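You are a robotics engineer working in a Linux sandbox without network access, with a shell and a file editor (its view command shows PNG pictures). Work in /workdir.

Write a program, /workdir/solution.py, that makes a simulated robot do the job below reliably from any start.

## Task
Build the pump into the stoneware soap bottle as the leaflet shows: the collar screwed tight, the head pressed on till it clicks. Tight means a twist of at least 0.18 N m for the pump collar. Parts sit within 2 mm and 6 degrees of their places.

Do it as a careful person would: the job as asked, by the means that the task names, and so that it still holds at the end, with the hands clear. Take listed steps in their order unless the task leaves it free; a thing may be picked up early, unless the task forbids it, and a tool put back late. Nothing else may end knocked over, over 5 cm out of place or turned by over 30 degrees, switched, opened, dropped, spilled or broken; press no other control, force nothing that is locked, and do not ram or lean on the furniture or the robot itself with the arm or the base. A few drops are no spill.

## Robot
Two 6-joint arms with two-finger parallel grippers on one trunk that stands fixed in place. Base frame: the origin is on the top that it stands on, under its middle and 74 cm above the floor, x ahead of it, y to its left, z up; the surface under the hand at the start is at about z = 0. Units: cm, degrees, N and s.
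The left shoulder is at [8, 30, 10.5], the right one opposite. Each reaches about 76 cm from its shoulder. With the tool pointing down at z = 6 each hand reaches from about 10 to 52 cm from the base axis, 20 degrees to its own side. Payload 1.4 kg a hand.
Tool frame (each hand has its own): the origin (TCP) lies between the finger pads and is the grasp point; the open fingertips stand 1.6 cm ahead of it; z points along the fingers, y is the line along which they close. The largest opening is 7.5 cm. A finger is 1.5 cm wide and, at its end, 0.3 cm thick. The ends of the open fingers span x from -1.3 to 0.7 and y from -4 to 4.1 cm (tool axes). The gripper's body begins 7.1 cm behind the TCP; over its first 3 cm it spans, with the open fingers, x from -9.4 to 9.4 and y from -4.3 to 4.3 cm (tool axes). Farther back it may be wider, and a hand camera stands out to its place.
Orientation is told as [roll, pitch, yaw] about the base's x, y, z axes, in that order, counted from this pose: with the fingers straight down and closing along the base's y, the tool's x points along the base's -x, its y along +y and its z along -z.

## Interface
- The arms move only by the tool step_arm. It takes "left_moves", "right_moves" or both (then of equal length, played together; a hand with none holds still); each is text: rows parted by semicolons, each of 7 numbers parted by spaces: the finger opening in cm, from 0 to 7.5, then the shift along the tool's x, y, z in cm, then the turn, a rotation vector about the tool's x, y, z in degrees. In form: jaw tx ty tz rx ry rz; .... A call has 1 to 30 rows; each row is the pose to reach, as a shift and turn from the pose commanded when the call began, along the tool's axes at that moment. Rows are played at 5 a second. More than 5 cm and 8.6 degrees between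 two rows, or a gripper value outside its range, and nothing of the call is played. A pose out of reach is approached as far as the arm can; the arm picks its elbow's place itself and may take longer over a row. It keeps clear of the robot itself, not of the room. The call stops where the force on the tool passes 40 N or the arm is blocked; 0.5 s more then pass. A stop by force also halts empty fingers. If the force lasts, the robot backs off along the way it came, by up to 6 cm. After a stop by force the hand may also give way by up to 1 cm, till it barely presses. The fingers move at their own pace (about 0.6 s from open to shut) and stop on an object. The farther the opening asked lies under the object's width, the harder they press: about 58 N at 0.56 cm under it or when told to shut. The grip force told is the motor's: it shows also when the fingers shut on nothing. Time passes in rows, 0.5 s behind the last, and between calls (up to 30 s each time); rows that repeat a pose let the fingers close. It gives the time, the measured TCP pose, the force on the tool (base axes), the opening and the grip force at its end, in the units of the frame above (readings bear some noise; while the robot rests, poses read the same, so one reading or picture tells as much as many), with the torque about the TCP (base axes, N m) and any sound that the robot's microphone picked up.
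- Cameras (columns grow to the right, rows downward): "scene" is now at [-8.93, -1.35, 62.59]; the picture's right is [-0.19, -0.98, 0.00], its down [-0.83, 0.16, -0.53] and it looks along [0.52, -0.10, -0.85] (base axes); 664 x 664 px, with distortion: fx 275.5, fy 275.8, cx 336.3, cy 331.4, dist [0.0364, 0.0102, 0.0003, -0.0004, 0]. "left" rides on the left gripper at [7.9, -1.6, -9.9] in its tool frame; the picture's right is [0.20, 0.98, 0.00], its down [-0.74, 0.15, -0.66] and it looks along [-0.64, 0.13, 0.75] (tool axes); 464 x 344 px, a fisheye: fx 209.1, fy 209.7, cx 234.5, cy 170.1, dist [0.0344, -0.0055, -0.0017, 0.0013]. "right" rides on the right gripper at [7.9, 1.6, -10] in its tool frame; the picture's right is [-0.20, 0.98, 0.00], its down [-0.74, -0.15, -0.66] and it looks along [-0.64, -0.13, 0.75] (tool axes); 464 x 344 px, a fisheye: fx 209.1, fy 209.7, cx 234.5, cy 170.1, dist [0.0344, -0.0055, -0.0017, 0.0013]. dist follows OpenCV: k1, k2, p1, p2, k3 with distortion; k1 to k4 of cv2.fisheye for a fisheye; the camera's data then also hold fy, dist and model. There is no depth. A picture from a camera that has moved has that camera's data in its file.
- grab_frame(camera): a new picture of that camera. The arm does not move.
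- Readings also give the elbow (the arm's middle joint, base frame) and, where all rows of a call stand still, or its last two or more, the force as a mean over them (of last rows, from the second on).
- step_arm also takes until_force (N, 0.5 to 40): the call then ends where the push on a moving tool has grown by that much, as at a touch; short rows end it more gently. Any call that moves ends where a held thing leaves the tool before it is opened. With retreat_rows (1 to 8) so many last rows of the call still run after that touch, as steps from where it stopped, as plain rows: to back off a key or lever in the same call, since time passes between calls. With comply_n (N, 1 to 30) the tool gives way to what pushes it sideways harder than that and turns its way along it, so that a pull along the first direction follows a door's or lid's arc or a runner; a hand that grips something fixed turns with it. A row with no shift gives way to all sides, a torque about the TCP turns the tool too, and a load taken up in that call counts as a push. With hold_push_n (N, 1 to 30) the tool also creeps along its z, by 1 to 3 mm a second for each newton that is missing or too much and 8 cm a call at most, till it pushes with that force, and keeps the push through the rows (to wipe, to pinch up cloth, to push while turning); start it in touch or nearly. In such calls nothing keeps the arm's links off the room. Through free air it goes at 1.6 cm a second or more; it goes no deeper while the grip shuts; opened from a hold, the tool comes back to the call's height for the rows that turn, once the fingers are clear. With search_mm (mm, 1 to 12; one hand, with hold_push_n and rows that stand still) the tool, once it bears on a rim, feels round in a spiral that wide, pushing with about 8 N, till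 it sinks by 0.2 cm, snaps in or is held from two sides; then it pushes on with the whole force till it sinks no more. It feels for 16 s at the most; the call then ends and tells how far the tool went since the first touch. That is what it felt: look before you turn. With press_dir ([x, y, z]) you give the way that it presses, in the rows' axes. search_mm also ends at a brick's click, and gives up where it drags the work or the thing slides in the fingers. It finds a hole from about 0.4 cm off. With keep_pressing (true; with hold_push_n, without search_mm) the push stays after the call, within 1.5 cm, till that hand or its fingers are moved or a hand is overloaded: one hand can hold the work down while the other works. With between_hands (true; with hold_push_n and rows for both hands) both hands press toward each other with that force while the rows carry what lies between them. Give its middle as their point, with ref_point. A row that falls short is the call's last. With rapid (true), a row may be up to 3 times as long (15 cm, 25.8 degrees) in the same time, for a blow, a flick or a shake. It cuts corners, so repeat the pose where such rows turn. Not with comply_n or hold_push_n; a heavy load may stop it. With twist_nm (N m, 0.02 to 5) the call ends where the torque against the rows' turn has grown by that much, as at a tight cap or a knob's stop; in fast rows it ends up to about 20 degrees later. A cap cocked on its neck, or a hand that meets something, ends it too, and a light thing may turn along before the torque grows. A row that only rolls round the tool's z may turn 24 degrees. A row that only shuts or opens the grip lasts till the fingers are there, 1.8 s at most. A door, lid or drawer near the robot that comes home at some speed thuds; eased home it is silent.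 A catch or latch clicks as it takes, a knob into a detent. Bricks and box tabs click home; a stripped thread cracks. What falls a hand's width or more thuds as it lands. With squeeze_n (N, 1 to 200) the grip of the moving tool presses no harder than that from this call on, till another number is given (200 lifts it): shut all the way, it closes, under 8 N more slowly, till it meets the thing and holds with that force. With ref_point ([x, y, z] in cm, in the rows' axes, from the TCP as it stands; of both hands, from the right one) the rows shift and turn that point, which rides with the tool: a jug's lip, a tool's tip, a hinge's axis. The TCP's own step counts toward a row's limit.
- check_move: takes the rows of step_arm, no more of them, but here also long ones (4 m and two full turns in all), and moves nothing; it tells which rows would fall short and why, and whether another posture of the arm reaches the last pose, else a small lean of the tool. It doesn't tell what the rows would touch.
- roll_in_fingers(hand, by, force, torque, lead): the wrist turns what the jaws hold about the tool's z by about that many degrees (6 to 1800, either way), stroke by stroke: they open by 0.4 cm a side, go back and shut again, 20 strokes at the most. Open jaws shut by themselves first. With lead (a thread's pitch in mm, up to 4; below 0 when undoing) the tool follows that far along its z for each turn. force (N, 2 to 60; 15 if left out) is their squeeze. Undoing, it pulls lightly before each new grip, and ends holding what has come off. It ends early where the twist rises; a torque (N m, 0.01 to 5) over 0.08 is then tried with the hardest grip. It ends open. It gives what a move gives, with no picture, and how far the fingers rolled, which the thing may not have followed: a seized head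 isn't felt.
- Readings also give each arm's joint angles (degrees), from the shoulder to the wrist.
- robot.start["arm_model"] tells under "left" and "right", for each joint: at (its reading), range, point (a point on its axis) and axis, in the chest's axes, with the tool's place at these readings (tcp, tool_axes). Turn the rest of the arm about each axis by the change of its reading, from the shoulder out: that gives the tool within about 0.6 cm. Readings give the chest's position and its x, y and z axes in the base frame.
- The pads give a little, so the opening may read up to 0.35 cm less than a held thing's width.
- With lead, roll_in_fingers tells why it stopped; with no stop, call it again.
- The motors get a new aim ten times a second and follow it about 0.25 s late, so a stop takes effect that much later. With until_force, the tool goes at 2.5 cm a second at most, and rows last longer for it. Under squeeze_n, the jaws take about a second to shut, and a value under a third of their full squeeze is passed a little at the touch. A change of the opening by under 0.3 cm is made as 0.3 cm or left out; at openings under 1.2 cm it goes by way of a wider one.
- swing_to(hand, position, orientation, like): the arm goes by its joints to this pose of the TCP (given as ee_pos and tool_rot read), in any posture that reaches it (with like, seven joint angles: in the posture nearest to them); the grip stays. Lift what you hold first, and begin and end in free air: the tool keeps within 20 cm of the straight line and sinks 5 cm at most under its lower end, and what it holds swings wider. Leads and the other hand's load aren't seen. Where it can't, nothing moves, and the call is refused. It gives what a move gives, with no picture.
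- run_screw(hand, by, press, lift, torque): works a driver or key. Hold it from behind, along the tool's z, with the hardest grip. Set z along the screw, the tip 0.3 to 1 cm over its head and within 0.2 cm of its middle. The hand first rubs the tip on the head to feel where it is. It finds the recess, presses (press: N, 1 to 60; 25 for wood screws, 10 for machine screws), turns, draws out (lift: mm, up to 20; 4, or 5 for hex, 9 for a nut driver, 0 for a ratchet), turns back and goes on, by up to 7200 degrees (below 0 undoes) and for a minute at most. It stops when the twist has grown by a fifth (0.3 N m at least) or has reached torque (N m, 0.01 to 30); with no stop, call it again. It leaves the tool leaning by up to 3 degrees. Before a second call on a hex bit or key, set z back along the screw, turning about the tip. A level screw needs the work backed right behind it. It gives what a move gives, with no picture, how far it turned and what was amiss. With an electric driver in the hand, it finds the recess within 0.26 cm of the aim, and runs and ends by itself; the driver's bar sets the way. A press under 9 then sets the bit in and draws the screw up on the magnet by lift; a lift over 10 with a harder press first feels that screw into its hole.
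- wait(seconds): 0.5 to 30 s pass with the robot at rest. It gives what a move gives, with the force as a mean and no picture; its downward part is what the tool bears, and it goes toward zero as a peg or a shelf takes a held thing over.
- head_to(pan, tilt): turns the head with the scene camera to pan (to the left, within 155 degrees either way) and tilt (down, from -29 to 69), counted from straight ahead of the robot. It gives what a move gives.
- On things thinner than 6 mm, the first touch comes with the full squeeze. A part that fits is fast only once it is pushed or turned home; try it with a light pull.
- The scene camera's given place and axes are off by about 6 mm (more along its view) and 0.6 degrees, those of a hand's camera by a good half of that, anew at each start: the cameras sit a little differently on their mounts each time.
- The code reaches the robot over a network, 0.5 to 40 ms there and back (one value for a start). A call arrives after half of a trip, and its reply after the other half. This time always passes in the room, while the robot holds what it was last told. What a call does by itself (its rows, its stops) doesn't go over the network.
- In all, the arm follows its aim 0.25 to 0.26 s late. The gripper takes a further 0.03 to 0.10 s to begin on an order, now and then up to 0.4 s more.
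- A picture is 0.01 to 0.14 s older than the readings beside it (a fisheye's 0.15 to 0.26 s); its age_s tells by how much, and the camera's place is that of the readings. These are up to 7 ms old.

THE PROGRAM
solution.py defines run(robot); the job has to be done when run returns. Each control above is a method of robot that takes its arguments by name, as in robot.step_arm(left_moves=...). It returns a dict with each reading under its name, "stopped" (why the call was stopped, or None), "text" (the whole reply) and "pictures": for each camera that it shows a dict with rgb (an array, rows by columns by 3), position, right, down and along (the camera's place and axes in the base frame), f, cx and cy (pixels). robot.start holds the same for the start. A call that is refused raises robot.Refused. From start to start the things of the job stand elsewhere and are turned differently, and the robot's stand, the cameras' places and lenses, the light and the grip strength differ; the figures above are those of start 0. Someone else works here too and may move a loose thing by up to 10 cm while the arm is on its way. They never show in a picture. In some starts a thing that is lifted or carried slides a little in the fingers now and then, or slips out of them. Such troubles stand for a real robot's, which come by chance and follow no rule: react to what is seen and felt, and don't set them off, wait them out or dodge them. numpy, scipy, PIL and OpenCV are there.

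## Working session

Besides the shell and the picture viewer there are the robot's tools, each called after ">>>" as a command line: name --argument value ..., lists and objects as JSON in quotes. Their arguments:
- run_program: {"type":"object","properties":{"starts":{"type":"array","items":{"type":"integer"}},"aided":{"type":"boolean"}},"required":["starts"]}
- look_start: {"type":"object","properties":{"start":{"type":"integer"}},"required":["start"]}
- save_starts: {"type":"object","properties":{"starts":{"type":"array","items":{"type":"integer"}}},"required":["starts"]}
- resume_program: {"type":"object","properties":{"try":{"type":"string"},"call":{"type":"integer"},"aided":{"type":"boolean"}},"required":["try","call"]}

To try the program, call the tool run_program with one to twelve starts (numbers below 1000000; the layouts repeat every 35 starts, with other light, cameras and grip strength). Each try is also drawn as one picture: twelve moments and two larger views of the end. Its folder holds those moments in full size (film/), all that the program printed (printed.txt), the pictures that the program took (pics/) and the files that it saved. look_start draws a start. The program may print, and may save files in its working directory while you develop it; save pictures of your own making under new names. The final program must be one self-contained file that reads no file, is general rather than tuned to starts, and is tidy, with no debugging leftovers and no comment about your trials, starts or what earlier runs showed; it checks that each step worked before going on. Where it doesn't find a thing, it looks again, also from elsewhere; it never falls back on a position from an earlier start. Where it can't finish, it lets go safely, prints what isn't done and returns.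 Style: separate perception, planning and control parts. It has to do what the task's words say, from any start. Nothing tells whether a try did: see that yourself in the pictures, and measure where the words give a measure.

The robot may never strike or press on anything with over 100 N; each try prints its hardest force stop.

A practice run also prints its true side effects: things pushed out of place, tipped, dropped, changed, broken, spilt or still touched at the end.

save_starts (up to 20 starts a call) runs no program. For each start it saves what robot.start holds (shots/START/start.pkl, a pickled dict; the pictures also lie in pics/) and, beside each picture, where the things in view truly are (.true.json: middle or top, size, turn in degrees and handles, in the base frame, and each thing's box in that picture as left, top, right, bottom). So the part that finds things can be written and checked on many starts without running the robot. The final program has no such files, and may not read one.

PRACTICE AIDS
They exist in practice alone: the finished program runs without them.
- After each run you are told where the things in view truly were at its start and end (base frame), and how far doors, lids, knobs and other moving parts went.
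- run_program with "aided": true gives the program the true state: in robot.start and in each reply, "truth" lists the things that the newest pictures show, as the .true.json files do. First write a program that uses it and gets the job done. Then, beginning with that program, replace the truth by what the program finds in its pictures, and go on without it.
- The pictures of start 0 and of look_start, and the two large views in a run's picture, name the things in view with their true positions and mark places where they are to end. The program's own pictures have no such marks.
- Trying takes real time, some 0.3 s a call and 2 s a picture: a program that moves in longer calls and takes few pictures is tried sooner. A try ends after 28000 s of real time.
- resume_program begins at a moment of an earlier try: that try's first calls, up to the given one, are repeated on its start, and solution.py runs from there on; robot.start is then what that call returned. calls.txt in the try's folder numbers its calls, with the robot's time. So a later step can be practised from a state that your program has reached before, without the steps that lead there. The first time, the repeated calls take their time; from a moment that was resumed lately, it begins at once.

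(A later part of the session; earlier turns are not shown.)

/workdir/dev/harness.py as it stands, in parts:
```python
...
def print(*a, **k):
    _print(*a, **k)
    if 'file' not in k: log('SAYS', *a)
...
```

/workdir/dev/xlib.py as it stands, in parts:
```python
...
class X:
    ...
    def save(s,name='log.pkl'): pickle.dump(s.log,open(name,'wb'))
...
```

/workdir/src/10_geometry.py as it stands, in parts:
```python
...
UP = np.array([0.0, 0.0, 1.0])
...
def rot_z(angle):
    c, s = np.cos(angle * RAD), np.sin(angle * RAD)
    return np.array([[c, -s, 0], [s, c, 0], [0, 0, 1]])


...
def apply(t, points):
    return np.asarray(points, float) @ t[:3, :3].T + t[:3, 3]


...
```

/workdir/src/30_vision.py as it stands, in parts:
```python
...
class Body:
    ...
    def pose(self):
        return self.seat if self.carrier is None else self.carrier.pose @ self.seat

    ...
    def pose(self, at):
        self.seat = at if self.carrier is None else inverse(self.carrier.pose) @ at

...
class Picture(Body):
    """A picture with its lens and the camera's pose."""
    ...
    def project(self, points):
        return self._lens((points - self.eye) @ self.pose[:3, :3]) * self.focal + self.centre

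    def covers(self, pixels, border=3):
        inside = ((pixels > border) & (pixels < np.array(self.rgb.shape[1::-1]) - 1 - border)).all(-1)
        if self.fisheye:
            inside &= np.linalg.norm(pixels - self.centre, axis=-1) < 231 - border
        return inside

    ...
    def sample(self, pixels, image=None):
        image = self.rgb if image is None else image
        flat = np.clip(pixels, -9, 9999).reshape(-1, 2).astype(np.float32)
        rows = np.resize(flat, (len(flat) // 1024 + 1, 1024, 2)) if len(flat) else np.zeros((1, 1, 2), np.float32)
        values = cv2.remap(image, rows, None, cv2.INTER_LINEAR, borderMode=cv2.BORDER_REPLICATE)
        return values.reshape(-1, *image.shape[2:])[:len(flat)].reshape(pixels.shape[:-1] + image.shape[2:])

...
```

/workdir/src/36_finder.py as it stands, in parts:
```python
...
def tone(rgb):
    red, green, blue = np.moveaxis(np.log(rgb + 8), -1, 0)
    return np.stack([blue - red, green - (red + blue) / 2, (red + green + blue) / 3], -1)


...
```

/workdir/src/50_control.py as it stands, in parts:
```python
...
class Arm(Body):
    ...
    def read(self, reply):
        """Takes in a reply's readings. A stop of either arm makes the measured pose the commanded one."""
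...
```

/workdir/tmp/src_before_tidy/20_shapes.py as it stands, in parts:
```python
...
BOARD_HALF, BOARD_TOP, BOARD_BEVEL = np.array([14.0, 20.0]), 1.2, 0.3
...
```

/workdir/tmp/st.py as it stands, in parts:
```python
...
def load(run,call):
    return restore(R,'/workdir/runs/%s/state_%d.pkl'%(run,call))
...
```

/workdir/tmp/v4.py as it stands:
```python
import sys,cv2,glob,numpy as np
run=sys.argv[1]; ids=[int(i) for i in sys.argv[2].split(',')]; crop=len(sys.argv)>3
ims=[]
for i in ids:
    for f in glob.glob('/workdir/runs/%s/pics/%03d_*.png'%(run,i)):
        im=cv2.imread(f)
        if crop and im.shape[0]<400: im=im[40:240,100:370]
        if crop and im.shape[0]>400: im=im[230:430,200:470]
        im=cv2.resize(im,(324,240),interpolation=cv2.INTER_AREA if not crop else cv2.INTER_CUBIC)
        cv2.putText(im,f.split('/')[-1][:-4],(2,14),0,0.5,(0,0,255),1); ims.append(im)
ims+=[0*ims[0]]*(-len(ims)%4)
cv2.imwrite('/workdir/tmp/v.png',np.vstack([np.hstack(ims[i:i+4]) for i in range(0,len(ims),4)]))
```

View /workdir/runs/047_start400/pics/000_scene.png

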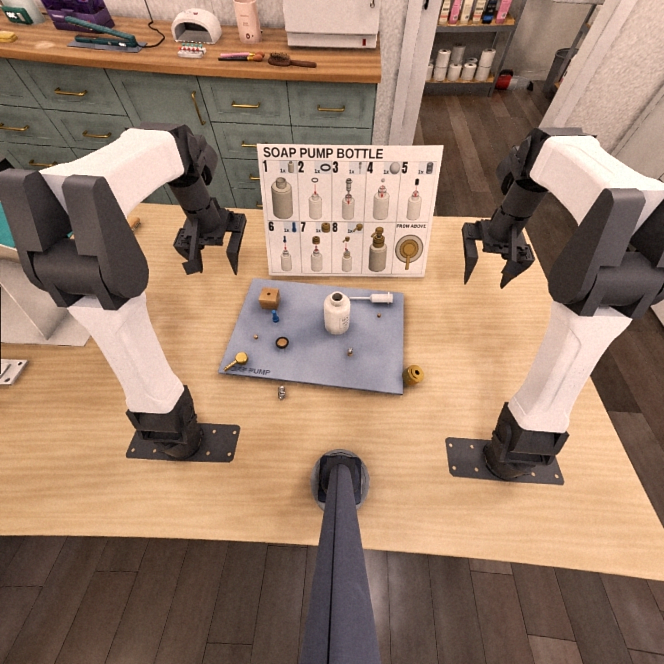

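>>> save_starts --starts '[400,1001,1002,1003,1004,1005,1006,1007,1008,1009,1010,1011,1012,1013,1014,1015,1016,1017,1018,1019]'

```text
shots/400: start.pkl, pics/000_scene.true.json, pics/000_right.true.json, pics/000_left.true.json
shots/1001: start.pkl, pics/000_scene.true.json, pics/000_right.true.json, pics/000_left.true.json
shots/1002: start.pkl, pics/000_scene.true.json, pics/000_right.true.json, pics/000_left.true.json
shots/1003: start.pkl, pics/000_scene.true.json, pics/000_right.true.json, pics/000_left.true.json
shots/1004: start.pkl, pics/000_scene.true.json, pics/000_right.true.json, pics/000_left.true.json
shots/1005: start.pkl, pics/000_scene.true.json, pics/000_right.true.json, pics/000_left.true.json
shots/1006: start.pkl, pics/000_scene.true.json, pics/000_right.true.json, pics/000_left.true.json
shots/1007: start.pkl, pics/000_scene.true.json, pics/000_right.true.json, pics/000_left.true.json
shots/1008: start.pkl, pics/000_scene.true.json, pics/000_right.true.json, pics/000_left.true.json
shots/1009: start.pkl, pics/000_scene.true.json, pics/000_right.true.json, pics/000_left.true.json
shots/1010: start.pkl, pics/000_scene.true.json, pics/000_right.true.json, pics/000_left.true.json
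shots/1011: start.pkl, pics/000_scene.true.json, pics/000_right.true.json, pics/000_left.true.json
shots/1012: start.pkl, pics/000_scene.true.json, pics/000_right.true.json, pics/000_left.true.json
shots/1013: start.pkl, pics/000_scene.true.json, pics/000_right.true.json, pics/000_left.true.json
shots/1014: start.pkl, pics/000_scene.true.json, pics/000_right.true.json, pics/000_left.true.json
shots/1015: start.pkl, pics/000_scene.true.json, pics/000_right.true.json, pics/000_left.true.json
shots/1016: start.pkl, pics/000_scene.true.json, pics/000_right.true.json, pics/000_left.true.json
shots/1017: start.pkl, pics/000_scene.true.json, pics/000_right.true.json, pics/000_left.true.json
shots/1018: start.pkl, pics/000_scene.true.json, pics/000_right.true.json, pics/000_left.true.json
shots/1019: start.pkl, pics/000_scene.true.json, pics/000_right.true.json, pics/000_left.true.json
```

>>> save_starts --starts '[1020,1021,1022,1023,1024,1025,1026,1027,1028,1029,1030,1031,1032,1033,1034,1035,1036,1037,1038,1039]'

```text
shots/1020: start.pkl, pics/000_scene.true.json, pics/000_right.true.json, pics/000_left.true.json
shots/1021: start.pkl, pics/000_scene.true.json, pics/000_right.true.json, pics/000_left.true.json
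shots/1022: start.pkl, pics/000_scene.true.json, pics/000_right.true.json, pics/000_left.true.json
shots/1023: start.pkl, pics/000_scene.true.json, pics/000_right.true.json, pics/000_left.true.json
shots/1024: start.pkl, pics/000_scene.true.json, pics/000_right.true.json, pics/000_left.true.json
shots/1025: start.pkl, pics/000_scene.true.json, pics/000_right.true.json, pics/000_left.true.json
shots/1026: start.pkl, pics/000_scene.true.json, pics/000_right.true.json, pics/000_left.true.json
shots/1027: start.pkl, pics/000_scene.true.json, pics/000_right.true.json, pics/000_left.true.json
shots/1028: start.pkl, pics/000_scene.true.json, pics/000_right.true.json, pics/000_left.true.json
shots/1029: start.pkl, pics/000_scene.true.json, pics/000_right.true.json, pics/000_left.true.json
shots/1030: start.pkl, pics/000_scene.true.json, pics/000_right.true.json, pics/000_left.true.json
shots/1031: start.pkl, pics/000_scene.true.json, pics/000_right.true.json, pics/000_left.true.json
shots/1032: start.pkl, pics/000_scene.true.json, pics/000_right.true.json, pics/000_left.true.json
shots/1033: start.pkl, pics/000_scene.true.json, pics/000_right.true.json, pics/000_left.true.json
shots/1034: start.pkl, pics/000_scene.true.json, pics/000_right.true.json, pics/000_left.true.json
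shots/1035: start.pkl, pics/000_scene.true.json, pics/000_right.true.json, pics/000_left.true.json
shots/1036: start.pkl, pics/000_scene.true.json, pics/000_right.true.json, pics/000_left.true.json
shots/1037: start.pkl, pics/000_scene.true.json, pics/000_right.true.json, pics/000_left.true.json
shots/1038: start.pkl, pics/000_scene.true.json, pics/000_right.true.json, pics/000_left.true.json
shots/1039: start.pkl, pics/000_scene.true.json, pics/000_right.true.json, pics/000_left.true.json
```

>>> save_starts --starts '[1040,1041,1042,1043,1044,1045,1046,1047,1048,1049,1050,1051,1052,1053,1054,1055,1056,1057,1058,1059]'

```text
shots/1040: start.pkl, pics/000_scene.true.json, pics/000_right.true.json, pics/000_left.true.json
shots/1041: start.pkl, pics/000_scene.true.json, pics/000_right.true.json, pics/000_left.true.json
shots/1042: start.pkl, pics/000_scene.true.json, pics/000_right.true.json, pics/000_left.true.json
shots/1043: start.pkl, pics/000_scene.true.json, pics/000_right.true.json, pics/000_left.true.json
shots/1044: start.pkl, pics/000_scene.true.json, pics/000_right.true.json, pics/000_left.true.json
shots/1045: start.pkl, pics/000_scene.true.json, pics/000_right.true.json, pics/000_left.true.json
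shots/1046: start.pkl, pics/000_scene.true.json, pics/000_right.true.json, pics/000_left.true.json
shots/1047: start.pkl, pics/000_scene.true.json, pics/000_right.true.json, pics/000_left.true.json
shots/1048: start.pkl, pics/000_scene.true.json, pics/000_right.true.json, pics/000_left.true.json
shots/1049: start.pkl, pics/000_scene.true.json, pics/000_right.true.json, pics/000_left.true.json
shots/1050: start.pkl, pics/000_scene.true.json, pics/000_right.true.json, pics/000_left.true.json
shots/1051: start.pkl, pics/000_scene.true.json, pics/000_right.true.json, pics/000_left.true.json
shots/1052: start.pkl, pics/000_scene.true.json, pics/000_right.true.json, pics/000_left.true.json
shots/1053: start.pkl, pics/000_scene.true.json, pics/000_right.true.json, pics/000_left.true.json
shots/1054: start.pkl, pics/000_scene.true.json, pics/000_right.true.json, pics/000_left.true.json
shots/1055: start.pkl, pics/000_scene.true.json, pics/000_right.true.json, pics/000_left.true.json
shots/1056: start.pkl, pics/000_scene.true.json, pics/000_right.true.json, pics/000_left.true.json
shots/1057: start.pkl, pics/000_scene.true.json, pics/000_right.true.json, pics/000_left.true.json
shots/1058: start.pkl, pics/000_scene.true.json, pics/000_right.true.json, pics/000_left.true.json
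shots/1059: start.pkl, pics/000_scene.true.json, pics/000_right.true.json, pics/000_left.true.json
```

```bash
cd /workdir; ls shots | wc -l; ls shots/400 shots/400/pics; head -c 700 shots/400/pics/*scene*.true.json; du -sh runs; df -h . | tail -1
```

```text
100
shots/400:
pics
start.pkl

shots/400/pics:
000_left.json
000_left.png
000_left.true.json
000_right.json
000_right.png
000_right.true.json
000_scene.json
000_scene.png
000_scene.true.json
{"time_s": 0.0, "things": [{"name": "stoneware bottle", "centre": [34.1, 2.4, 6.4], "size": [5.8, 5.8, 10.4], "yaw": -30.0, "tilt": 0, "foot_top_z": [1.2, 11.6], "box": [324, 291, 350, 334]}, {"name": "neck gasket", "centre": [27.8, 14.4, 2.3], "size": [2.9, 2.9, 0.3], "yaw": -94.0, "tilt": 0, "foot_top_z": [2.1, 2.4], "box": [276, 337, 289, 348]}, {"name": "pump barrel", "centre": [42.0, -5.6, 2.2], "size": [2.9, 2.9, 10.8], "yaw": -2.0, "tilt": 84, "foot_top_z": [0.3, 4.2], "box": [349, 292, 392, 304]}, {"name": "valve ball", "centre": [26.2, -1.0, 2.9], "size": [1.2, 1.2, 1.2], "yaw": -94.0, "tilt": 0, "foot_top_z": [2.3, 3.5], "box": [347, 348, 352, 353]}, {"name": "pump spring", "centre22G	runs
/dev/vda        252G   25G   58G  30% /
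```

```bash
cd /workdir && cat > tmp/b1.py <<'EOF'
import sys,json,types,glob,os
for f in sorted(glob.glob('/workdir/src/*.py')): exec(compile(open(f).read(),f,'exec'))
np.set_printoptions(precision=2,suppress=True,linewidth=200)
def data_of(f):
    d=json.load(open(f+'.json')); d['rgb']=cv2.imread(f+'.png')[...,::-1].copy(); return d
TRUE={}
for s in range(35):
    TRUE[s]={t['name']:t for t in json.load(open('/workdir/shots/%d/pics/000_scene.true.json'%s))['things']}
SRC={int(d.split('/')[-1]):d for d in glob.glob('/workdir/shots/*')}
for d in sorted(glob.glob('/workdir/runs/*_start*')):
    if os.path.exists(d+'/pics/000_scene.png') and os.path.exists(d+'/pics/000_left.png'):
        n=int(d.split('start')[-1].split('_')[0])
        if n not in SRC and open(d+'/calls.txt').read(9)[:2]=='1 ': SRC[n]=d
def board_of(s):
    B=TRUE[s%35]['blue work board']; return pose([*B['centre'][:2],0],rot_z(B['yaw']+90))
EOF
cat > tmp/b2.py <<'EOF'
exec(open('/workdir/tmp/b1.py').read())
rows=[]
g=np.stack(np.meshgrid(np.arange(-20,16,.5),np.arange(-30,30,.5),[0]),-1).reshape(-1,3)
d=(np.abs(g[:,:2])-BOARD_HALF).max(1)
for s in sorted(SRC):
    r=[s]
    for c in ('scene','left','right'):
        p=Picture(data_of(SRC[s]+'/pics/000_'+c)); B=board_of(s)
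        for m,z in ((d<-2.5,1.2),(d>2.5,0)):
            px=p.project(apply(B,g[m]+UP*z)); ok=p.covers(px)
            t=tone(p.sample(px[ok])); t=t[t[:,2]>4.2]
            r+=list(np.median(t,0)) if len(t)>50 else [np.nan]*3
    rows.append(r)
R=np.array(rows); np.save('/workdir/tmp/tones.npy',R); print(len(R))
for i,n in enumerate(['scene board','scene table','left board','left table','right board','right table']):
    print(n,[np.nanpercentile(R[:,1+3*i+k],[0,2,10,50,90,98,100]) for k in range(3)])
print('diff',[np.nanpercentile(R[:,1+6*i]-R[:,4+6*i],[0,2,10,50,90,98,100]) for i in range(3)])
print(R[np.argsort(R[:,1])[:6]][:,[0,1,2,4,5,7,10,13,16]]); print(R[np.argsort(-R[:,4])[:6]][:,[0,1,2,4,5,7,10,13,16]])
EOF
python3 tmp/b2.py
```

```text
Traceback (most recent call last):
  File "/workdir/tmp/b2.py", line 1, in <module>
    exec(open('/workdir/tmp/b1.py').read())
    ~~~~^^^^^^^^^^^^^^^^^^^^^^^^^^^^^^^^^^^
  File "<string>", line 13, in <module>
FileNotFoundError: [Errno 2] No such file or directory: '/workdir/runs/033_start53/calls.txt'
```

```bash
cd /workdir && sed -i "s/if n not in SRC and open(d+'\/calls.txt').read(9)\[:2\]=='1 ': /if n not in SRC and 'resum' not in d: /" tmp/b1.py && python3 tmp/b2.py 2>&1 | sed 's/array//g'
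```

```text
161
scene board [([0.01, 0.08, 0.13, 0.2 , 0.27, 0.33, 0.37]), ([-0.07, -0.06, -0.05, -0.03, -0.01, -0.01, -0.  ]), ([4.86, 4.87, 4.93, 5.04, 5.17, 5.27, 5.3 ])]
scene table [([-0.5 , -0.43, -0.4 , -0.31, -0.24, -0.18, -0.1 ]), ([0.01, 0.02, 0.03, 0.05, 0.07, 0.08, 0.09]), ([4.95, 5.01, 5.04, 5.14, 5.26, 5.33, 5.39])]
left board [([-0.18, -0.02,  0.08,  0.19,  0.26,  0.31,  0.33]), ([-0.12, -0.06, -0.05, -0.03, -0.01, -0.  ,  0.02]), ([4.53, 4.61, 4.78, 4.93, 5.11, 5.21, 5.25])]
left table [([-0.58, -0.51, -0.47, -0.36, -0.28, -0.22, -0.16]), ([-0.04,  0.02,  0.03,  0.05,  0.07,  0.08,  0.12]), ([4.82, 4.85, 4.92, 5.08, 5.22, 5.26, 5.35])]
right board [([-0.01,  0.05,  0.11,  0.19,  0.28,  0.33,  0.34]), ([-0.06, -0.05, -0.05, -0.03, -0.01,  0.  ,  0.  ]), ([4.75, 4.9 , 4.94, 5.06, 5.24, 5.32, 5.44])]
right table [([-0.56, -0.48, -0.43, -0.34, -0.24, -0.2 , -0.15]), ([0.02, 0.02, 0.03, 0.05, 0.07, 0.09, 0.09]), ([4.88, 4.91, 5.01, 5.12, 5.29, 5.4 , 5.45])]
diff [([0.38, 0.39, 0.44, 0.52, 0.59, 0.6 , 0.62]), ([0.29, 0.34, 0.45, 0.55, 0.61, 0.63, 0.64]), ([0.3 , 0.37, 0.45, 0.54, 0.61, 0.64, 0.68])]
[[ 400.      0.01   -0.06   -0.5     0.02    0.17   -0.38    0.17   -0.35]
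 [1003.      0.04   -0.03   -0.34    0.05    0.02   -0.36    0.15   -0.36]
 [ 302.      0.06   -0.04   -0.34    0.04    0.12   -0.37    0.02   -0.35]
 [1022.      0.08   -0.01   -0.32    0.06    0.08   -0.42    0.11   -0.28]
 [1020.      0.09   -0.01   -0.43    0.08    0.2    -0.4     0.15   -0.43]
 [ 548.      0.09   -0.05   -0.42    0.03    0.22   -0.32    0.15   -0.39]]
[[244.     0.29  -0.02  -0.1    0.03   0.22  -0.22   0.21  -0.2 ]
 [ 53.     0.25  -0.02  -0.17   0.03   0.25  -0.23   0.22  -0.21]
 [ 28.     0.37  -0.03  -0.17   0.04   0.29  -0.27   0.29  -0.24]
 [ 17.     0.35  -0.04  -0.18   0.03   0.32  -0.26   0.33  -0.24]
 [ 22.     0.33  -0.06  -0.18   0.01   0.23  -0.31   0.04  -0.33]
 [157.     0.21  -0.03  -0.2    0.04   0.13  -0.33   0.18  -0.3 ]]
```

```bash
cd /workdir && cat > tmp/pc.py <<'EOF'
import sys,glob
run=sys.argv[1]
pics=sorted((int(f.split('/')[-1].split('_')[0]),f.split('_')[-1][:-4]) for f in glob.glob('/workdir/runs/%s/pics/*.png'%run))[3:]
calls=[l.split() for l in open('/workdir/runs/%s/calls.txt'%run) if l[0].isdigit()]
k=0
for c in calls:
    p=''
    if c[3]=='grab_frame': p=pics[k]; k+=1
    if int(sys.argv[2])<=int(c[0])<=int(sys.argv[3]): print(*c,p)
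EOF
python3 tmp/pc.py 046_start474 500 532 | tr '\n' ';'; python3 tmp/v4.py 046_start474 515,516,522,523,526,527,533,534 crop; python3 - <<'EOF'
import json
for i in (516,523,527,534):
    d=json.load(open('/workdir/runs/046_start474/pics/%d_left.json'%i)); print(i,d['position'],d['along'],d['right'])
EOF
```

```text
500 754.2 s grab_frame (526, 'right');501 754.3 s grab_frame (527, 'left');502 756.0 s step_arm ;503 757.4 s step_arm ;504 759.5 s step_arm ;505 760.5 s wait ;506 760.6 s grab_frame (533, 'right');507 760.6 s grab_frame (534, 'left');508 764.5 s grab_frame (535, 'scene');509 767.2 s step_arm ;510 767.2 s grab_frame (537, 'right');511 767.5 s grab_frame (538, 'scene');512 769.8 s step_arm ;513 769.8 s grab_frame (540, 'left');514 773.7 s grab_frame (541, 'scene');515 776.6 s step_arm ;516 776.7 s grab_frame (543, 'right');517 776.9 s grab_frame (544, 'scene');518 780.2 s step_arm ;519 780.3 s grab_frame (546, 'left');520 785.1 s step_arm ;521 786.5 s step_arm ;522 786.5 s grab_frame (549, 'scene');523 791.4 s step_arm ;524 791.4 s grab_frame (551, 'scene');525 797.1 s step_arm ;526 797.1 s grab_frame (553, 'scene');527 798.0 s grab_frame (554, 'scene');528 802.5 s step_arm ;529 802.5 s grab_frame (556, 'right');530 803.8 s grab_frame (557, 'scene');531 806.9 s step_arm ;532 806.9 s grab_frame (559, 'right');516 [29.81, 13.02, 22.14] [0.3552, -0.855, -0.3777] [0.9191, 0.3933, -0.026]
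523 [29.72, 13.02, 22.14] [0.3569, -0.8544, -0.3776] [0.9173, 0.397, -0.0311]
527 [29.98, 12.79, 21.19] [0.3454, -0.8472, -0.4037] [0.9171, 0.3959, -0.0463]
534 [30.12, 12.92, 24.6] [0.3468, -0.844, -0.4089] [0.9154, 0.3997, -0.0486]
```

View /workdir/tmp/v.png

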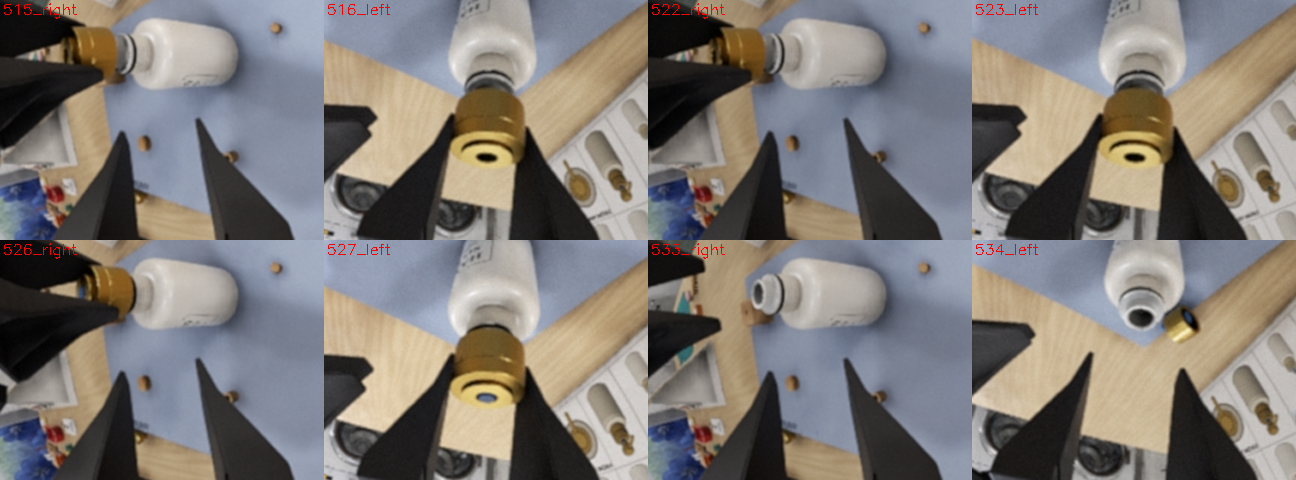

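```bash
cd /workdir && ls && wc -l src/* && cat dev/final.sh dev/build.sh
```

```text
__pycache__
dev
pics
runs
shots
solution.py
src
start0
tmp
   187 src/10_geometry.py
   196 src/20_shapes.py
   254 src/30_vision.py
    93 src/31_kinds.py
   107 src/32_calibration.py
   247 src/34_eyes.py
   499 src/36_finder.py
   179 src/40_planning.py
    36 src/42_survey.py
   312 src/44_grasps.py
   289 src/50_control.py
   611 src/60_work.py
   218 src/70_job.py
  3228 total
#!/bin/sh
cd /workdir && cat src/*.py | python3 -c "
import sys,re
s=sys.stdin.read()
s=s.replace('def note(*words):\n    pass\n\n\n','')
s=re.sub(r'(?m)^ *note\(.*\)\n','',s)
assert 'note' not in s
open('solution.py','w').write(s)" && python3 -m py_compile solution.py
#!/bin/sh
cd /workdir && cat src/*.py "$@" > solution.py && python3 -m py_compile solution.py
```

```bash
cd /workdir && cat src/30_vision.py src/34_eyes.py
```

```text
# ======================================================================================
# PERCEPTION 1: pictures, and fitting known shapes to their edges
# ======================================================================================


def spread(shift, turn):
    """Covariance of a pose with these deviations in cm and degrees."""
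    return np.diag(np.r_[np.ones(3) * shift, np.ones(3) * turn] ** 2)


class Body:
    """Something with a pose. It may ride on a carrier: `seat` is then its pose on that, and
    `cov` says how well the seat is known."""

    carrier = None

    @property
    def pose(self):
        return self.seat if self.carrier is None else self.carrier.pose @ self.seat

    @pose.setter
    def pose(self, at):
        self.seat = at if self.carrier is None else inverse(self.carrier.pose) @ at

    @property
    def position(self):
        return self.pose[:3, 3]

    def ride(self, carrier):
        at, self.carrier = self.pose, carrier
        self.pose = at

    def carriers(self):
        return [self] if self.carrier is None else [self, *self.carrier.carriers()]


class Picture(Body):
    """A picture with its lens and the camera's pose."""

    def __init__(self, data):
        self.rgb = np.ascontiguousarray(data["rgb"], np.float32)
        self.focal = np.array([data["f"], data["fy"]])
        self.centre = np.array([data["cx"], data["cy"]])
        self.dist = data["dist"]
        self.fisheye = data["model"] == "fisheye"
        u, _, vt = np.linalg.svd(np.column_stack([data["right"], data["down"], data["along"]]))
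        self.pose = pose(data["position"], u @ vt)
        self.cov = spread(0.8, 0.8)
        self.camera = self.reading = self.backdrop = None
        self.screens, self.bottles = [], []  # the arms and the bottle as they stood for it

    @property
    def eye(self):
        return self.pose[:3, 3]

    def _lens(self, p):
        k = self.dist
        if self.fisheye:
            r = np.hypot(p[..., 0], p[..., 1]) + 1e-9
            t = np.arctan2(r, p[..., 2])
            return p[..., :2] * (t * np.polyval([k[3], k[2], k[1], k[0], 1], t * t) / r)[..., None]
        x, y = np.moveaxis(p[..., :2] / np.maximum(p[..., 2:], 1e-3), -1, 0)
        r2 = x * x + y * y
        gain = np.polyval([k[4], k[1], k[0], 1], r2)
        return np.stack([x * gain + 2 * k[2] * x * y + k[3] * (r2 + 2 * x * x),
                         y * gain + 2 * k[3] * x * y + k[2] * (r2 + 2 * y * y)], -1)

    def project(self, points):
        return self._lens((points - self.eye) @ self.pose[:3, :3]) * self.focal + self.centre

    def covers(self, pixels, border=3):
        inside = ((pixels > border) & (pixels < np.array(self.rgb.shape[1::-1]) - 1 - border)).all(-1)
        if self.fisheye:
            inside &= np.linalg.norm(pixels - self.centre, axis=-1) < 231 - border
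        return inside

    def sees(self, points, margin=0.0):
        """Which points are in the picture and not behind the robot's arms, nor within margin (radians) of them."""
        seen = self.covers(self.project(points))
        for screen in self.screens:
            seen[seen] = ~screen.hides(self.eye, points[seen], margin)
        return seen

    def sample(self, pixels, image=None):
        image = self.rgb if image is None else image
        flat = np.clip(pixels, -9, 9999).reshape(-1, 2).astype(np.float32)
        rows = np.resize(flat, (len(flat) // 1024 + 1, 1024, 2)) if len(flat) else np.zeros((1, 1, 2), np.float32)
        values = cv2.remap(image, rows, None, cv2.INTER_LINEAR, borderMode=cv2.BORDER_REPLICATE)
        return values.reshape(-1, *image.shape[2:])[:len(flat)].reshape(pixels.shape[:-1] + image.shape[2:])

    def across(self, points, normals, offsets):
        """Colours along the normals of an outline, at these offsets in pixels: on three lines side by side."""
        start = self.project(points)
        size = np.linalg.norm(points - self.eye, axis=1, keepdims=True) / self.focal[0]
        out = self.project(points + normals * size) - start
        line = start[:, None] + offsets[:, None] * out[:, None]
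        side = unit(out[:, None, ::-1] * [1, -1])
        return np.array([self.sample(line + k * side) for k in (-1, 0, 1)])


class Thing(Body):
    """Something of a known kind."""

    def __init__(self, kind, at, cov=None):
        self.kind, self.pose = kind, np.array(at, float)
        self.cov = spread(0.5, 10) if cov is None else cov
        self.points = self.support = 0

    @property
    def axis(self):
        return self.pose[:3, 2]

    def distance(self, points):
        local = apply(inverse(self.pose), points)
        return np.min([solid.distance(local) for solid in self.kind.solids], axis=0)

    def hides(self, eye, points, swell=-0.025):
        """Which points lie behind this thing, grown by swell, as seen from eye."""
        rays = unit(eye - points)
        middle = apply(self.pose, self.kind.middle) - points
        ahead = (middle * rays).sum(-1)
        near = (np.linalg.norm(middle - ahead[..., None] * rays, axis=-1) < self.kind.radius + swell) \
            & (ahead > -self.kind.radius)
        points, rays = points[near], rays[near]
        way = np.maximum(ahead[near] - self.kind.radius, 0.12)
        inside = np.zeros(len(way), bool)
        for _ in range(16):
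            gap = self.distance(points + way[:, None] * rays)
            inside |= gap < swell
            way += np.maximum(gap, 0.1)
        near[near] = inside
        return near

    def outline(self, picture, others=(), spacing=2.0):
        """The visible points of the outline in a picture, and their normals."""
        step = spacing * np.linalg.norm(picture.eye - self.position) / picture.focal[0]
        eye = apply(inverse(self.pose), picture.eye)
        points, normals = map(np.vstack, zip(*[solid.outline(eye, step) for solid in self.kind.solids]))
        points, normals = apply(self.pose, points), normals @ self.pose[:3, :3].T
        probes = points + normals * 0.04
        seen = picture.sees(probes)
        for thing in (self, *others):
            seen[seen] = ~thing.hides(picture.eye, probes[seen])
        return points[seen], normals[seen]


class Edges:
    """The edges that a picture has near a thing's outline, and how clear they are (0 to 1).
    `rates` tells by how many pixels each point of the outline moves out as the bodies move."""

    def __init__(self, thing, picture, reach, bodies=(), screens=()):
        self.thing, self.reach = thing, reach
        self.points, normals = thing.outline(picture, screens)
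        offsets = np.arange(-reach - 2.5, reach + 2.6, 0.5)
        lines = picture.across(self.points, normals, offsets)
        self.colours, self.offsets = lines.mean(0), offsets[5:-5]
        tone = np.sqrt(self.colours + 10)
        slope = np.linalg.norm(tone[:, 2:] - tone[:, :-2], axis=2)
        peak = slope[:, 4:-4]
        self.clear = peak / (peak + thing.kind.contrast) * (peak >= np.maximum(slope[:, 3:-5], slope[:, 5:-3]))
        self.clear *= thing.kind.borders(self.colours[:, 1:-9], self.colours[:, 9:-1])
        slant = np.linalg.norm(np.sqrt(lines[2] + 10) - np.sqrt(lines[0] + 10), axis=2)[:, 5:-5] / 2
        self.clear /= 1 + (slant / (0.4 * peak + 0.08)) ** 4
        scale = picture.focal[0] / np.linalg.norm(self.points - picture.eye, axis=1, keepdims=True)
        moving = thing.carriers()
        self.rates = np.hstack([np.zeros((len(scale), 0))] + [
            np.hstack([normals, np.cross(self.points - body.position, normals) * RAD]) * scale
            * ((body in moving) - (body is picture)) for body in bodies])

    def nearest(self, guess, width):
        """For each point, how far out the best edge near the guess lies, and how clear it is."""
        best = (self.clear * np.exp(-0.4 * ((self.offsets - np.c_[guess]) / width) ** 2)).argmax(1)
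        rows = np.arange(len(best))
        change = np.diff(self.colours[rows[:, None], best[:, None] + np.arange(2, 9)], axis=1)
        weight = np.maximum((change * unit(change[:, 2] + change[:, 3])[:, None]).sum(2), 0) ** 2 + 1e-9
        return self.offsets[best] + weight @ np.arange(-1.25, 1.3, 0.5) / weight.sum(1), self.clear[rows, best]

    def likeliest(self, step, cov):
        """The shift of the whole outline, of those that cov allows round step, that meets most edges."""
        modes, sizes, _ = np.linalg.svd(self.rates @ np.linalg.cholesky(cov), full_matrices=False)
        pixels = np.minimum(sizes / np.sqrt(len(modes)), self.reach / 2)
        modes, pixels = (modes * np.sqrt(len(modes)) * pixels)[:, pixels > 0.2], pixels[pixels > 0.2]
        best, start = np.zeros((1, len(pixels))), self.rates @ step
        random, widest = np.random.default_rng(0), int(np.clip(150 * np.prod(1 + pixels), 200, 8000))
        rounds = (widest, 1.3, 1.4, 40), (60, 1.2, 1.0, 12), (60, 0.5, 0.8, 4), (60, 0.2, 0.7, 1)
        for count, scatter, blur, keep in rounds:
            scatter = scatter if count == widest else np.minimum(scatter / pixels, 0.5)
            tried = np.vstack([best, *(best + scatter * random.normal(size=(count, *best.shape)))])
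            table = np.pad(self.clear, ((0, 0), (6, 6)))
            table = np.max([np.roll(table, k, 1) * np.exp(-(k / blur) ** 2 / 8) for k in range(-5, 6)], axis=0)
            stride = 1 + len(modes) // (120 if count == widest else 300)
            rows = np.arange(0, len(modes), stride)
            cells = ((start[rows] + tried @ modes[rows].T + self.reach) * 2 + 6.5).astype(int)
            score = table[rows, np.clip(cells, 0, table.shape[1] - 1)].sum(1) * stride
            best = tried[np.argsort((tried ** 2).sum(1) - score)[:keep]]
        return start + modes @ best[0]


def weigh(clear, misses, width):
    return 1.5 * clear ** 2 / (1 + (misses / width) ** 2) ** 1.5


def search(outlines, information):
    """Matches outlines as wholes, one after the other, so that each narrows the search for the next."""
    pull, matches = np.zeros(len(information)), []
    for edges in outlines:
        cov = np.linalg.inv(information)
        guess = edges.likeliest(cov @ pull, cov)
        offsets, clear = edges.nearest(guess, 1.2)
        weighted = edges.rates.T * weigh(clear, offsets - guess, 1.0) / 4
        information, pull = information + weighted @ edges.rates, pull + weighted @ offsets
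        matches.append((offsets, clear))
    return matches, np.linalg.solve(information, pull)


def fit(things, pictures, reaches=(6, 3, 2, 2), others=()):
    """Moves things and cameras, each within its covariance, till outlines lie on edges.
    Each thing is told its `support`: the share of its outline that was found."""
    bodies = sorted([*things, *pictures], key=lambda body: len(body.carriers()))
    seats = [body.seat for body in bodies]
    prior = block_diag(*[np.linalg.inv(body.cov + 1e-10 * np.eye(6)) for body in bodies])
    for thing in things:
        thing.points = thing.support = 0
    for reach in reaches:
        outlines = [Edges(thing, picture, reach, bodies,
                          [other for other in (*things, *others) if other is not thing and other.kind.opaque])
                    for thing in things for picture in pictures]
        outlines = [edges for edges in outlines if len(edges.points)]
        if not outlines:
            return
        if reach > 3:
            (matches, step), widths = search(outlines, prior), [1.5, 1.2, 1.0, 1.0]
        else:
            matches, step = [edges.nearest(0, reach) for edges in outlines], np.zeros(len(prior))
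            widths = np.array([1.0, 0.6, 0.4, 0.3, 0.3]) * reach
        offsets, clear = np.hstack(matches)
        rates = np.vstack([edges.rates for edges in outlines])
        away = np.concatenate([difference(body.pose, body.pose @ inverse(body.seat) @ seat)
                               for body, seat in zip(bodies, seats)])
        for width in widths:
            weighted = rates.T * weigh(clear, offsets - rates @ step, width)
            information = weighted @ rates + prior
            step = np.linalg.solve(information, weighted @ offsets - prior @ away)
        for body, twist in zip(bodies, step.reshape(-1, 6)):
            body.pose = moved(body.pose, twist)
    cov = np.linalg.inv(information)
    for i, body in enumerate(bodies):
        body.cov = cov[6 * i:6 * i + 6, 6 * i:6 * i + 6]
    found = (np.abs(offsets - rates @ step) < 0.9) & (clear > 0.3)
    for thing in things:
        own = np.concatenate([np.full(len(edges.points), edges.thing is thing) for edges in outlines])
        thing.points, thing.support = own.sum(), found[own].sum() / (own.sum() + 3)


# ======================================================================================
# PERCEPTION 3: measuring the bottle, the built parts and the part in the hand
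# ======================================================================================

CELL = 0.06


def facing_axes(picture, middle, up):
    """Two axes of a plane through middle that faces the camera, the first rising along up."""
    ray = unit(middle - picture.eye)
    across = unit(np.cross(ray, up))
    return np.array([np.cross(across, ray), across])


def facing_grid(picture, middle, up, half):
    """A square of points round middle, CELL apart, that faces the camera."""
    cells = np.moveaxis(np.mgrid[-half:half + 1, -half:half + 1], 0, -1)
    return middle + CELL * cells @ facing_axes(picture, middle, up)


def stripes(picture, pixels):
    """How strongly a grid of pixels is striped along its rows."""
    shade = np.log(picture.sample(pixels).mean(-1) + 20)
    fine, coarse = (cv2.GaussianBlur(shade, (0, 0), 1.2, sigmaY=blur) for blur in (0.6, 1.2))
    return cv2.GaussianBlur(np.abs(fine - coarse), (0, 0), 1)


def changes(picture, pixels, earlier, steady):
    """How much a grid of pixels has changed since an earlier picture, which is matched to its steady cells."""
    def change(shift, cells):
        offset = tone(picture.sample(pixels[cells])) - tone(earlier.sample(pixels[cells] + shift))
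        return np.linalg.norm(offset - np.median(offset[steady[cells]], 0), axis=-1)

    shift = min(itertools.product(np.arange(-5, 5.1, 0.5), repeat=2),
                key=lambda shift: np.minimum(change(shift, np.s_[::2, ::2])[steady[::2, ::2]], 0.3).mean())
    return cv2.GaussianBlur(change(shift, np.s_[:]), (0, 0), 0.6, sigmaY=1.5)


def coil_shift(spring, slides, pictures, screens, unstaged=None):
    """How far a spring has slid along these two directions. Being shiny and airy, it has no clear outline:
    its silhouette is matched to where a picture is striped, or differs from the unstaged one without it."""
    middle, half = apply(spring.pose, SPRING.middle), 42
    shifts = np.mgrid[-0.9:0.91:0.03, -0.9:0.91:0.03].reshape(2, -1).T @ slides
    scores = -0.15 * (shifts ** 2).sum(1)
    for picture in pictures:
        points = facing_grid(picture, middle, spring.axis, half)
        pixels, beyond = picture.project(points), points + 3 * unit(points - picture.eye)
        silhouette, seen = spring.hides(picture.eye, beyond, 0), picture.sees(points)
        for screen in screens:
            seen &= ~screen.hides(picture.eye, beyond, 0.12)

        def evidence(signs, known):
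            core = signs[silhouette & known]
            if len(core) <= 30:
                return 0 * signs
            return np.clip(np.log(signs / np.median(core) + 1e-3) + 0.7, -0.4, 0.4) * known

        votes = evidence(stripes(picture, pixels), seen)
        if unstaged and np.abs(difference(unstaged.pose, picture.pose)).max() < 1.5:
            known = seen & unstaged.sees(points + 60 * unit(points - picture.eye), 0.05)
            steady = known & ~spring.hides(picture.eye, beyond, 0.4)
            if steady[::2, ::2].sum() > 150 and known[silhouette].sum() > 0.6 * seen[silhouette].sum():
                votes = evidence(changes(picture, pixels, unstaged, steady), known)
        sums = cv2.filter2D(votes.astype(np.float32), -1, silhouette * CELL ** 2, borderType=cv2.BORDER_CONSTANT)
        scores += picture.sample(half + shifts @ facing_axes(picture, middle, spring.axis)[::-1].T / CELL, sums)
    return shifts[scores.argmax()]


def is_outlined(kind):
    """The ball and the spring mirror what is round them, so their outlines tell little."""
    return kind not in (BALL, SPRING)


def is_doubtful(thing):
    return is_outlined(thing.kind) and thing.support < 0.36


class Eyes:
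    """Takes pictures and pins each of them to the board, whose place defines the world."""

    # a held part's play in the fingers (cm and degrees, in the tool's axes), and the reaches of its fit
    FIRM = [0.04, 0.03, 0.04], [0.7, 1, 0.5], (10, 3, 2, 2)
    LOOSE = [0.25, 0.03, 0.25], [1.5, 5, 1], (20, 5, 2, 2)

    def __init__(self, link):
        self.link, self.arms = link, link.arms
        self.room = None
        self.scene = None
        self.unstaged = None  # a picture of the bottle before a part was brought to it

    def find_board(self, picture):
        """The largest blue patch on the table, as a board with its long side facing the robot."""
        x, y = np.meshgrid(np.arange(5, 65, 0.25), np.arange(-45, 45, 0.25), indexing="ij")
        colours = picture.sample(picture.project(np.stack([x, y, np.full_like(x, BOARD_TOP)], -1)))
        blue = (blueness(colours) > 0.04) & (colours.max(-1) > 50)
        blue = cv2.morphologyEx(blue.astype(np.uint8), cv2.MORPH_OPEN, np.ones((9, 9)))
        count, labels, stats, _ = cv2.connectedComponentsWithStats(blue)
        if count < 2:
            return None
        patch = labels == 1 + stats[1:, cv2.CC_STAT_AREA].argmax()
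        middle, size, turn = cv2.minAreaRect(np.column_stack([x[patch], y[patch]]).astype(np.float32))
        turn = wrap(2 * (turn + 90 * (size[0] > size[1]))) / 2
        board = Thing(BOARD, pose([*middle, 0], rot_z(turn)), spread([2, 2, 0], [0, 0, 5]))
        fit([board], [picture], (10, 6, 4, 2, 2))
        board.cov = spread(0, 0)
        return board if board.support > 0.3 else None

    def look(self, camera):
        return self.develop(camera, self.link.call("grab_frame", camera=camera)["pictures"][camera])

    def develop(self, camera, data):
        picture = Picture(data)
        picture.camera = camera
        picture.bottles = [copy.copy(thing) for thing in self.room.things.values() if thing.kind is BOTTLE]
        arm = self.arms.get(camera)
        if arm:
            arm.true_to(None)
            picture.reading = arm.reading
            picture.pose, picture.cov = arm.calibration.camera(arm.reading, arm.lag)
        elif self.scene is not None and np.allclose(self.scene[0], picture.pose, atol=0.05):
            picture.pose, picture.cov = self.scene[1], self.scene[2] + spread(0.02, 0.02)
        given, cov = picture.pose, picture.cov
        picture.screens = [each.standing for each in self.arms.values()]
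        doubt = 3.6 * np.sqrt(4 * np.trace(cov[:3, :3]) + np.trace(cov[3:, 3:]))
        reaches = (30, 20, 10, 5, 3, 2) if doubt > 2.5 and arm else (10, 5, 3, 2) if doubt > 1.2 else (5, 2)
        board = self.room.board
        fit([board], [picture], reaches, self.room.obstacles())
        if board.support * board.points < 20:
            picture.pose, picture.cov = given, cov
        elif arm:
            arm.calibration.learn_board(arm.reading, arm.lag, picture, given, cov)
            arm.update()
        else:
            self.scene = Picture(data).pose, picture.pose, picture.cov
        if arm:
            arm.true_to(picture.pose @ inverse(arm.calibration.mount))
        picture.screens = [each.standing for each in self.arms.values()]
        return picture

    def learn_fingers(self, picture):
        """Corrects the camera's seat on the hand by where the empty fingers show."""
        arm = self.arms[picture.camera]
        fingers = Thing(finger_pair(arm.gap), np.eye(4), spread(0.02, 0.2))
        view = copy.copy(picture)
        expected, cov = arm.calibration.mount, spread(0.25, 0.25)
        view.pose, view.cov, view.screens = expected, cov, []
        fit([fingers], [view], (8, 5, 3, 2))
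        if fingers.support > 0.4:
            arm.calibration.learn_fingers(view, expected, cov)
            arm.update()

    def measure(self, things, pictures, reaches=(6, 3, 2, 2)):
        """Fits things to pictures, and takes over what that shows of where the hands are."""
        fit(things, pictures, reaches, self.room.obstacles(things))
        self._true_hands(pictures)
        note("measured", things, pictures)

    def _true_hands(self, pictures):
        for picture in pictures:
            arm = self.arms.get(picture.camera)
            if arm and np.abs(arm.reading - picture.reading).max() < 0.3:
                arm.true_to(picture.pose @ inverse(arm.calibration.mount))

    def measure_bottle(self, picture):
        """Measures where the bottle stands, also if it has been pushed a little; tells whether it was seen."""
        bottle, self.unstaged = self.room.things["bottle"], picture
        before = bottle.pose
        for doubt, reaches, enough in ((0.25, (12, 3, 2), 0.55), (1.0, (30, 8, 3, 2), 0.35)):
            self.measure(self.assembly(doubt), [picture], reaches)
            if bottle.support > enough:
                return True
            bottle.pose = before
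        return False

    def measure_built(self, part, pictures, sink, tilt, across=0.05):
        """Measures how a part sits in the bottle; tells whether it was seen there."""
        shown = self.assembly()
        part.cov = spread([across, across, sink], [tilt, tilt, 5 * (part.kind is HEAD)])
        self.measure(shown, pictures, (10, 4, 2, 2))
        if part.support > 0.3:
            part.home = part.seat
        return part.support > 0.3

    def assembly(self, doubt=0.12):
        """The bottle and the built parts that show, set up for a fit."""
        things, built = self.room.things, self.room.built
        bottle = things["bottle"]
        if not self.room.steadied:
            bottle.pose = pose([*bottle.position[:2], self.room.floor(bottle.position)])
        bottle.cov = spread([doubt, doubt, 0.01], np.array([0.1, 0.1, 0]) * (5 if self.room.steadied else 1))
        shown, covers = [bottle], {"gasket": "barrel", "barrel": "collar", "ball": "barrel", "spring": "barrel"}
        for name in built[1:]:
            part = things[name]
            if covers.get(name) not in built:
                part.seat, part.cov = part.home, part.play
                shown.append(part)
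        return shown

    @staticmethod
    def _seat_in(fingers, held, pinch, tip, shift, turn):
        """Sets a held part up for a fit: squarely between the fingers, tipped so far about their
        closing line, and with this much play."""
        grip = pinch.point
        seat = shifted(held.seat, [0, pinch.aside - apply(held.seat, grip)[1], 0])
        held.carrier, held.seat = fingers, turned(seat, rot_y(tip), apply(seat, grip))
        lever = np.hstack([np.eye(6, 3), twists_about(np.eye(3), apply(held.pose, [grip]), held.position)])
        lever = lever @ np.kron(np.eye(2), fingers.pose[:3, :3])
        held.cov = lever @ spread(shift, turn) @ lever.T

    def sight(self, arm, pictures, unsure=False):
        """Measures a held part against the fingers and the bottle. A part that has slid or tipped
        in the fingers is found by further, wider fits."""
        held, own = arm.held, next(picture for picture in pictures if picture.camera == arm.hand)
        for picture in pictures:
            picture.screens = [self.arms[OTHER[arm.hand]].standing]
        fingers = Thing(finger_pair(arm.gap), arm.tool, spread(0.08, 0.25))
        fingers.ride(own)
        bodies = [*pictures, *[self.room.things[name] for name in self.room.built], fingers, held]
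        before, best = [(body.seat, body.cov) for body in bodies], None
        trials = [(0, self.LOOSE, 0), (0, self.FIRM, 0.08)] if unsure else [(0, self.FIRM, 0), (0, self.LOOSE, 0.08)]
        outlined = is_outlined(held.kind) and not arm.pinch.aside  # pinched by its wall, a ring is out of shape
        if unsure and len(pictures) > 1 and held.kind is not BARREL:
            trials += [(tip, self.LOOSE, 0.1) for tip in (20, -20, 40, -40, 60, -60)]
        for tip, (shift, turn, reaches), margin in trials:
            for body, (seat, cov) in zip(bodies, before):
                body.seat, body.cov = seat, cov
            self._seat_in(fingers, held, arm.pinch, tip, shift, turn)
            things = [*self.assembly(), fingers] + [held] * outlined
            fit(things, sorted(pictures, key=lambda picture: picture is own), reaches, self.room.obstacles(things))
            support = things[-1].support
            if best is None or support - margin > best[0]:
                best = support - 0.1 * bool(tip), support, things[0].support, [(body.seat, body.cov) for body in bodies]
            if support > 0.6 or not outlined:
                break
        _, held.support, things[0].support, fitted = best
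        for body, (seat, cov) in zip(bodies, fitted):
            body.seat, body.cov = seat, cov
        if held.kind is SPRING and len(pictures) > 1:
            barrel, slides = self.room.things["barrel"], fingers.pose[:3, 0:3:2].T
            if barrel.distance(apply(held.pose, SPRING.shell)).min() > 0.95:
                held.pose = shifted(held.pose, coil_shift(held, slides, pictures, [fingers, barrel], self.unstaged))
        held.carrier, tool = arm, fingers.pose
        self._true_hands(pictures)
        arm.true_to(tool)
        note("measured", [thing for thing in things if thing not in (fingers, held)] + [held], pictures)
```

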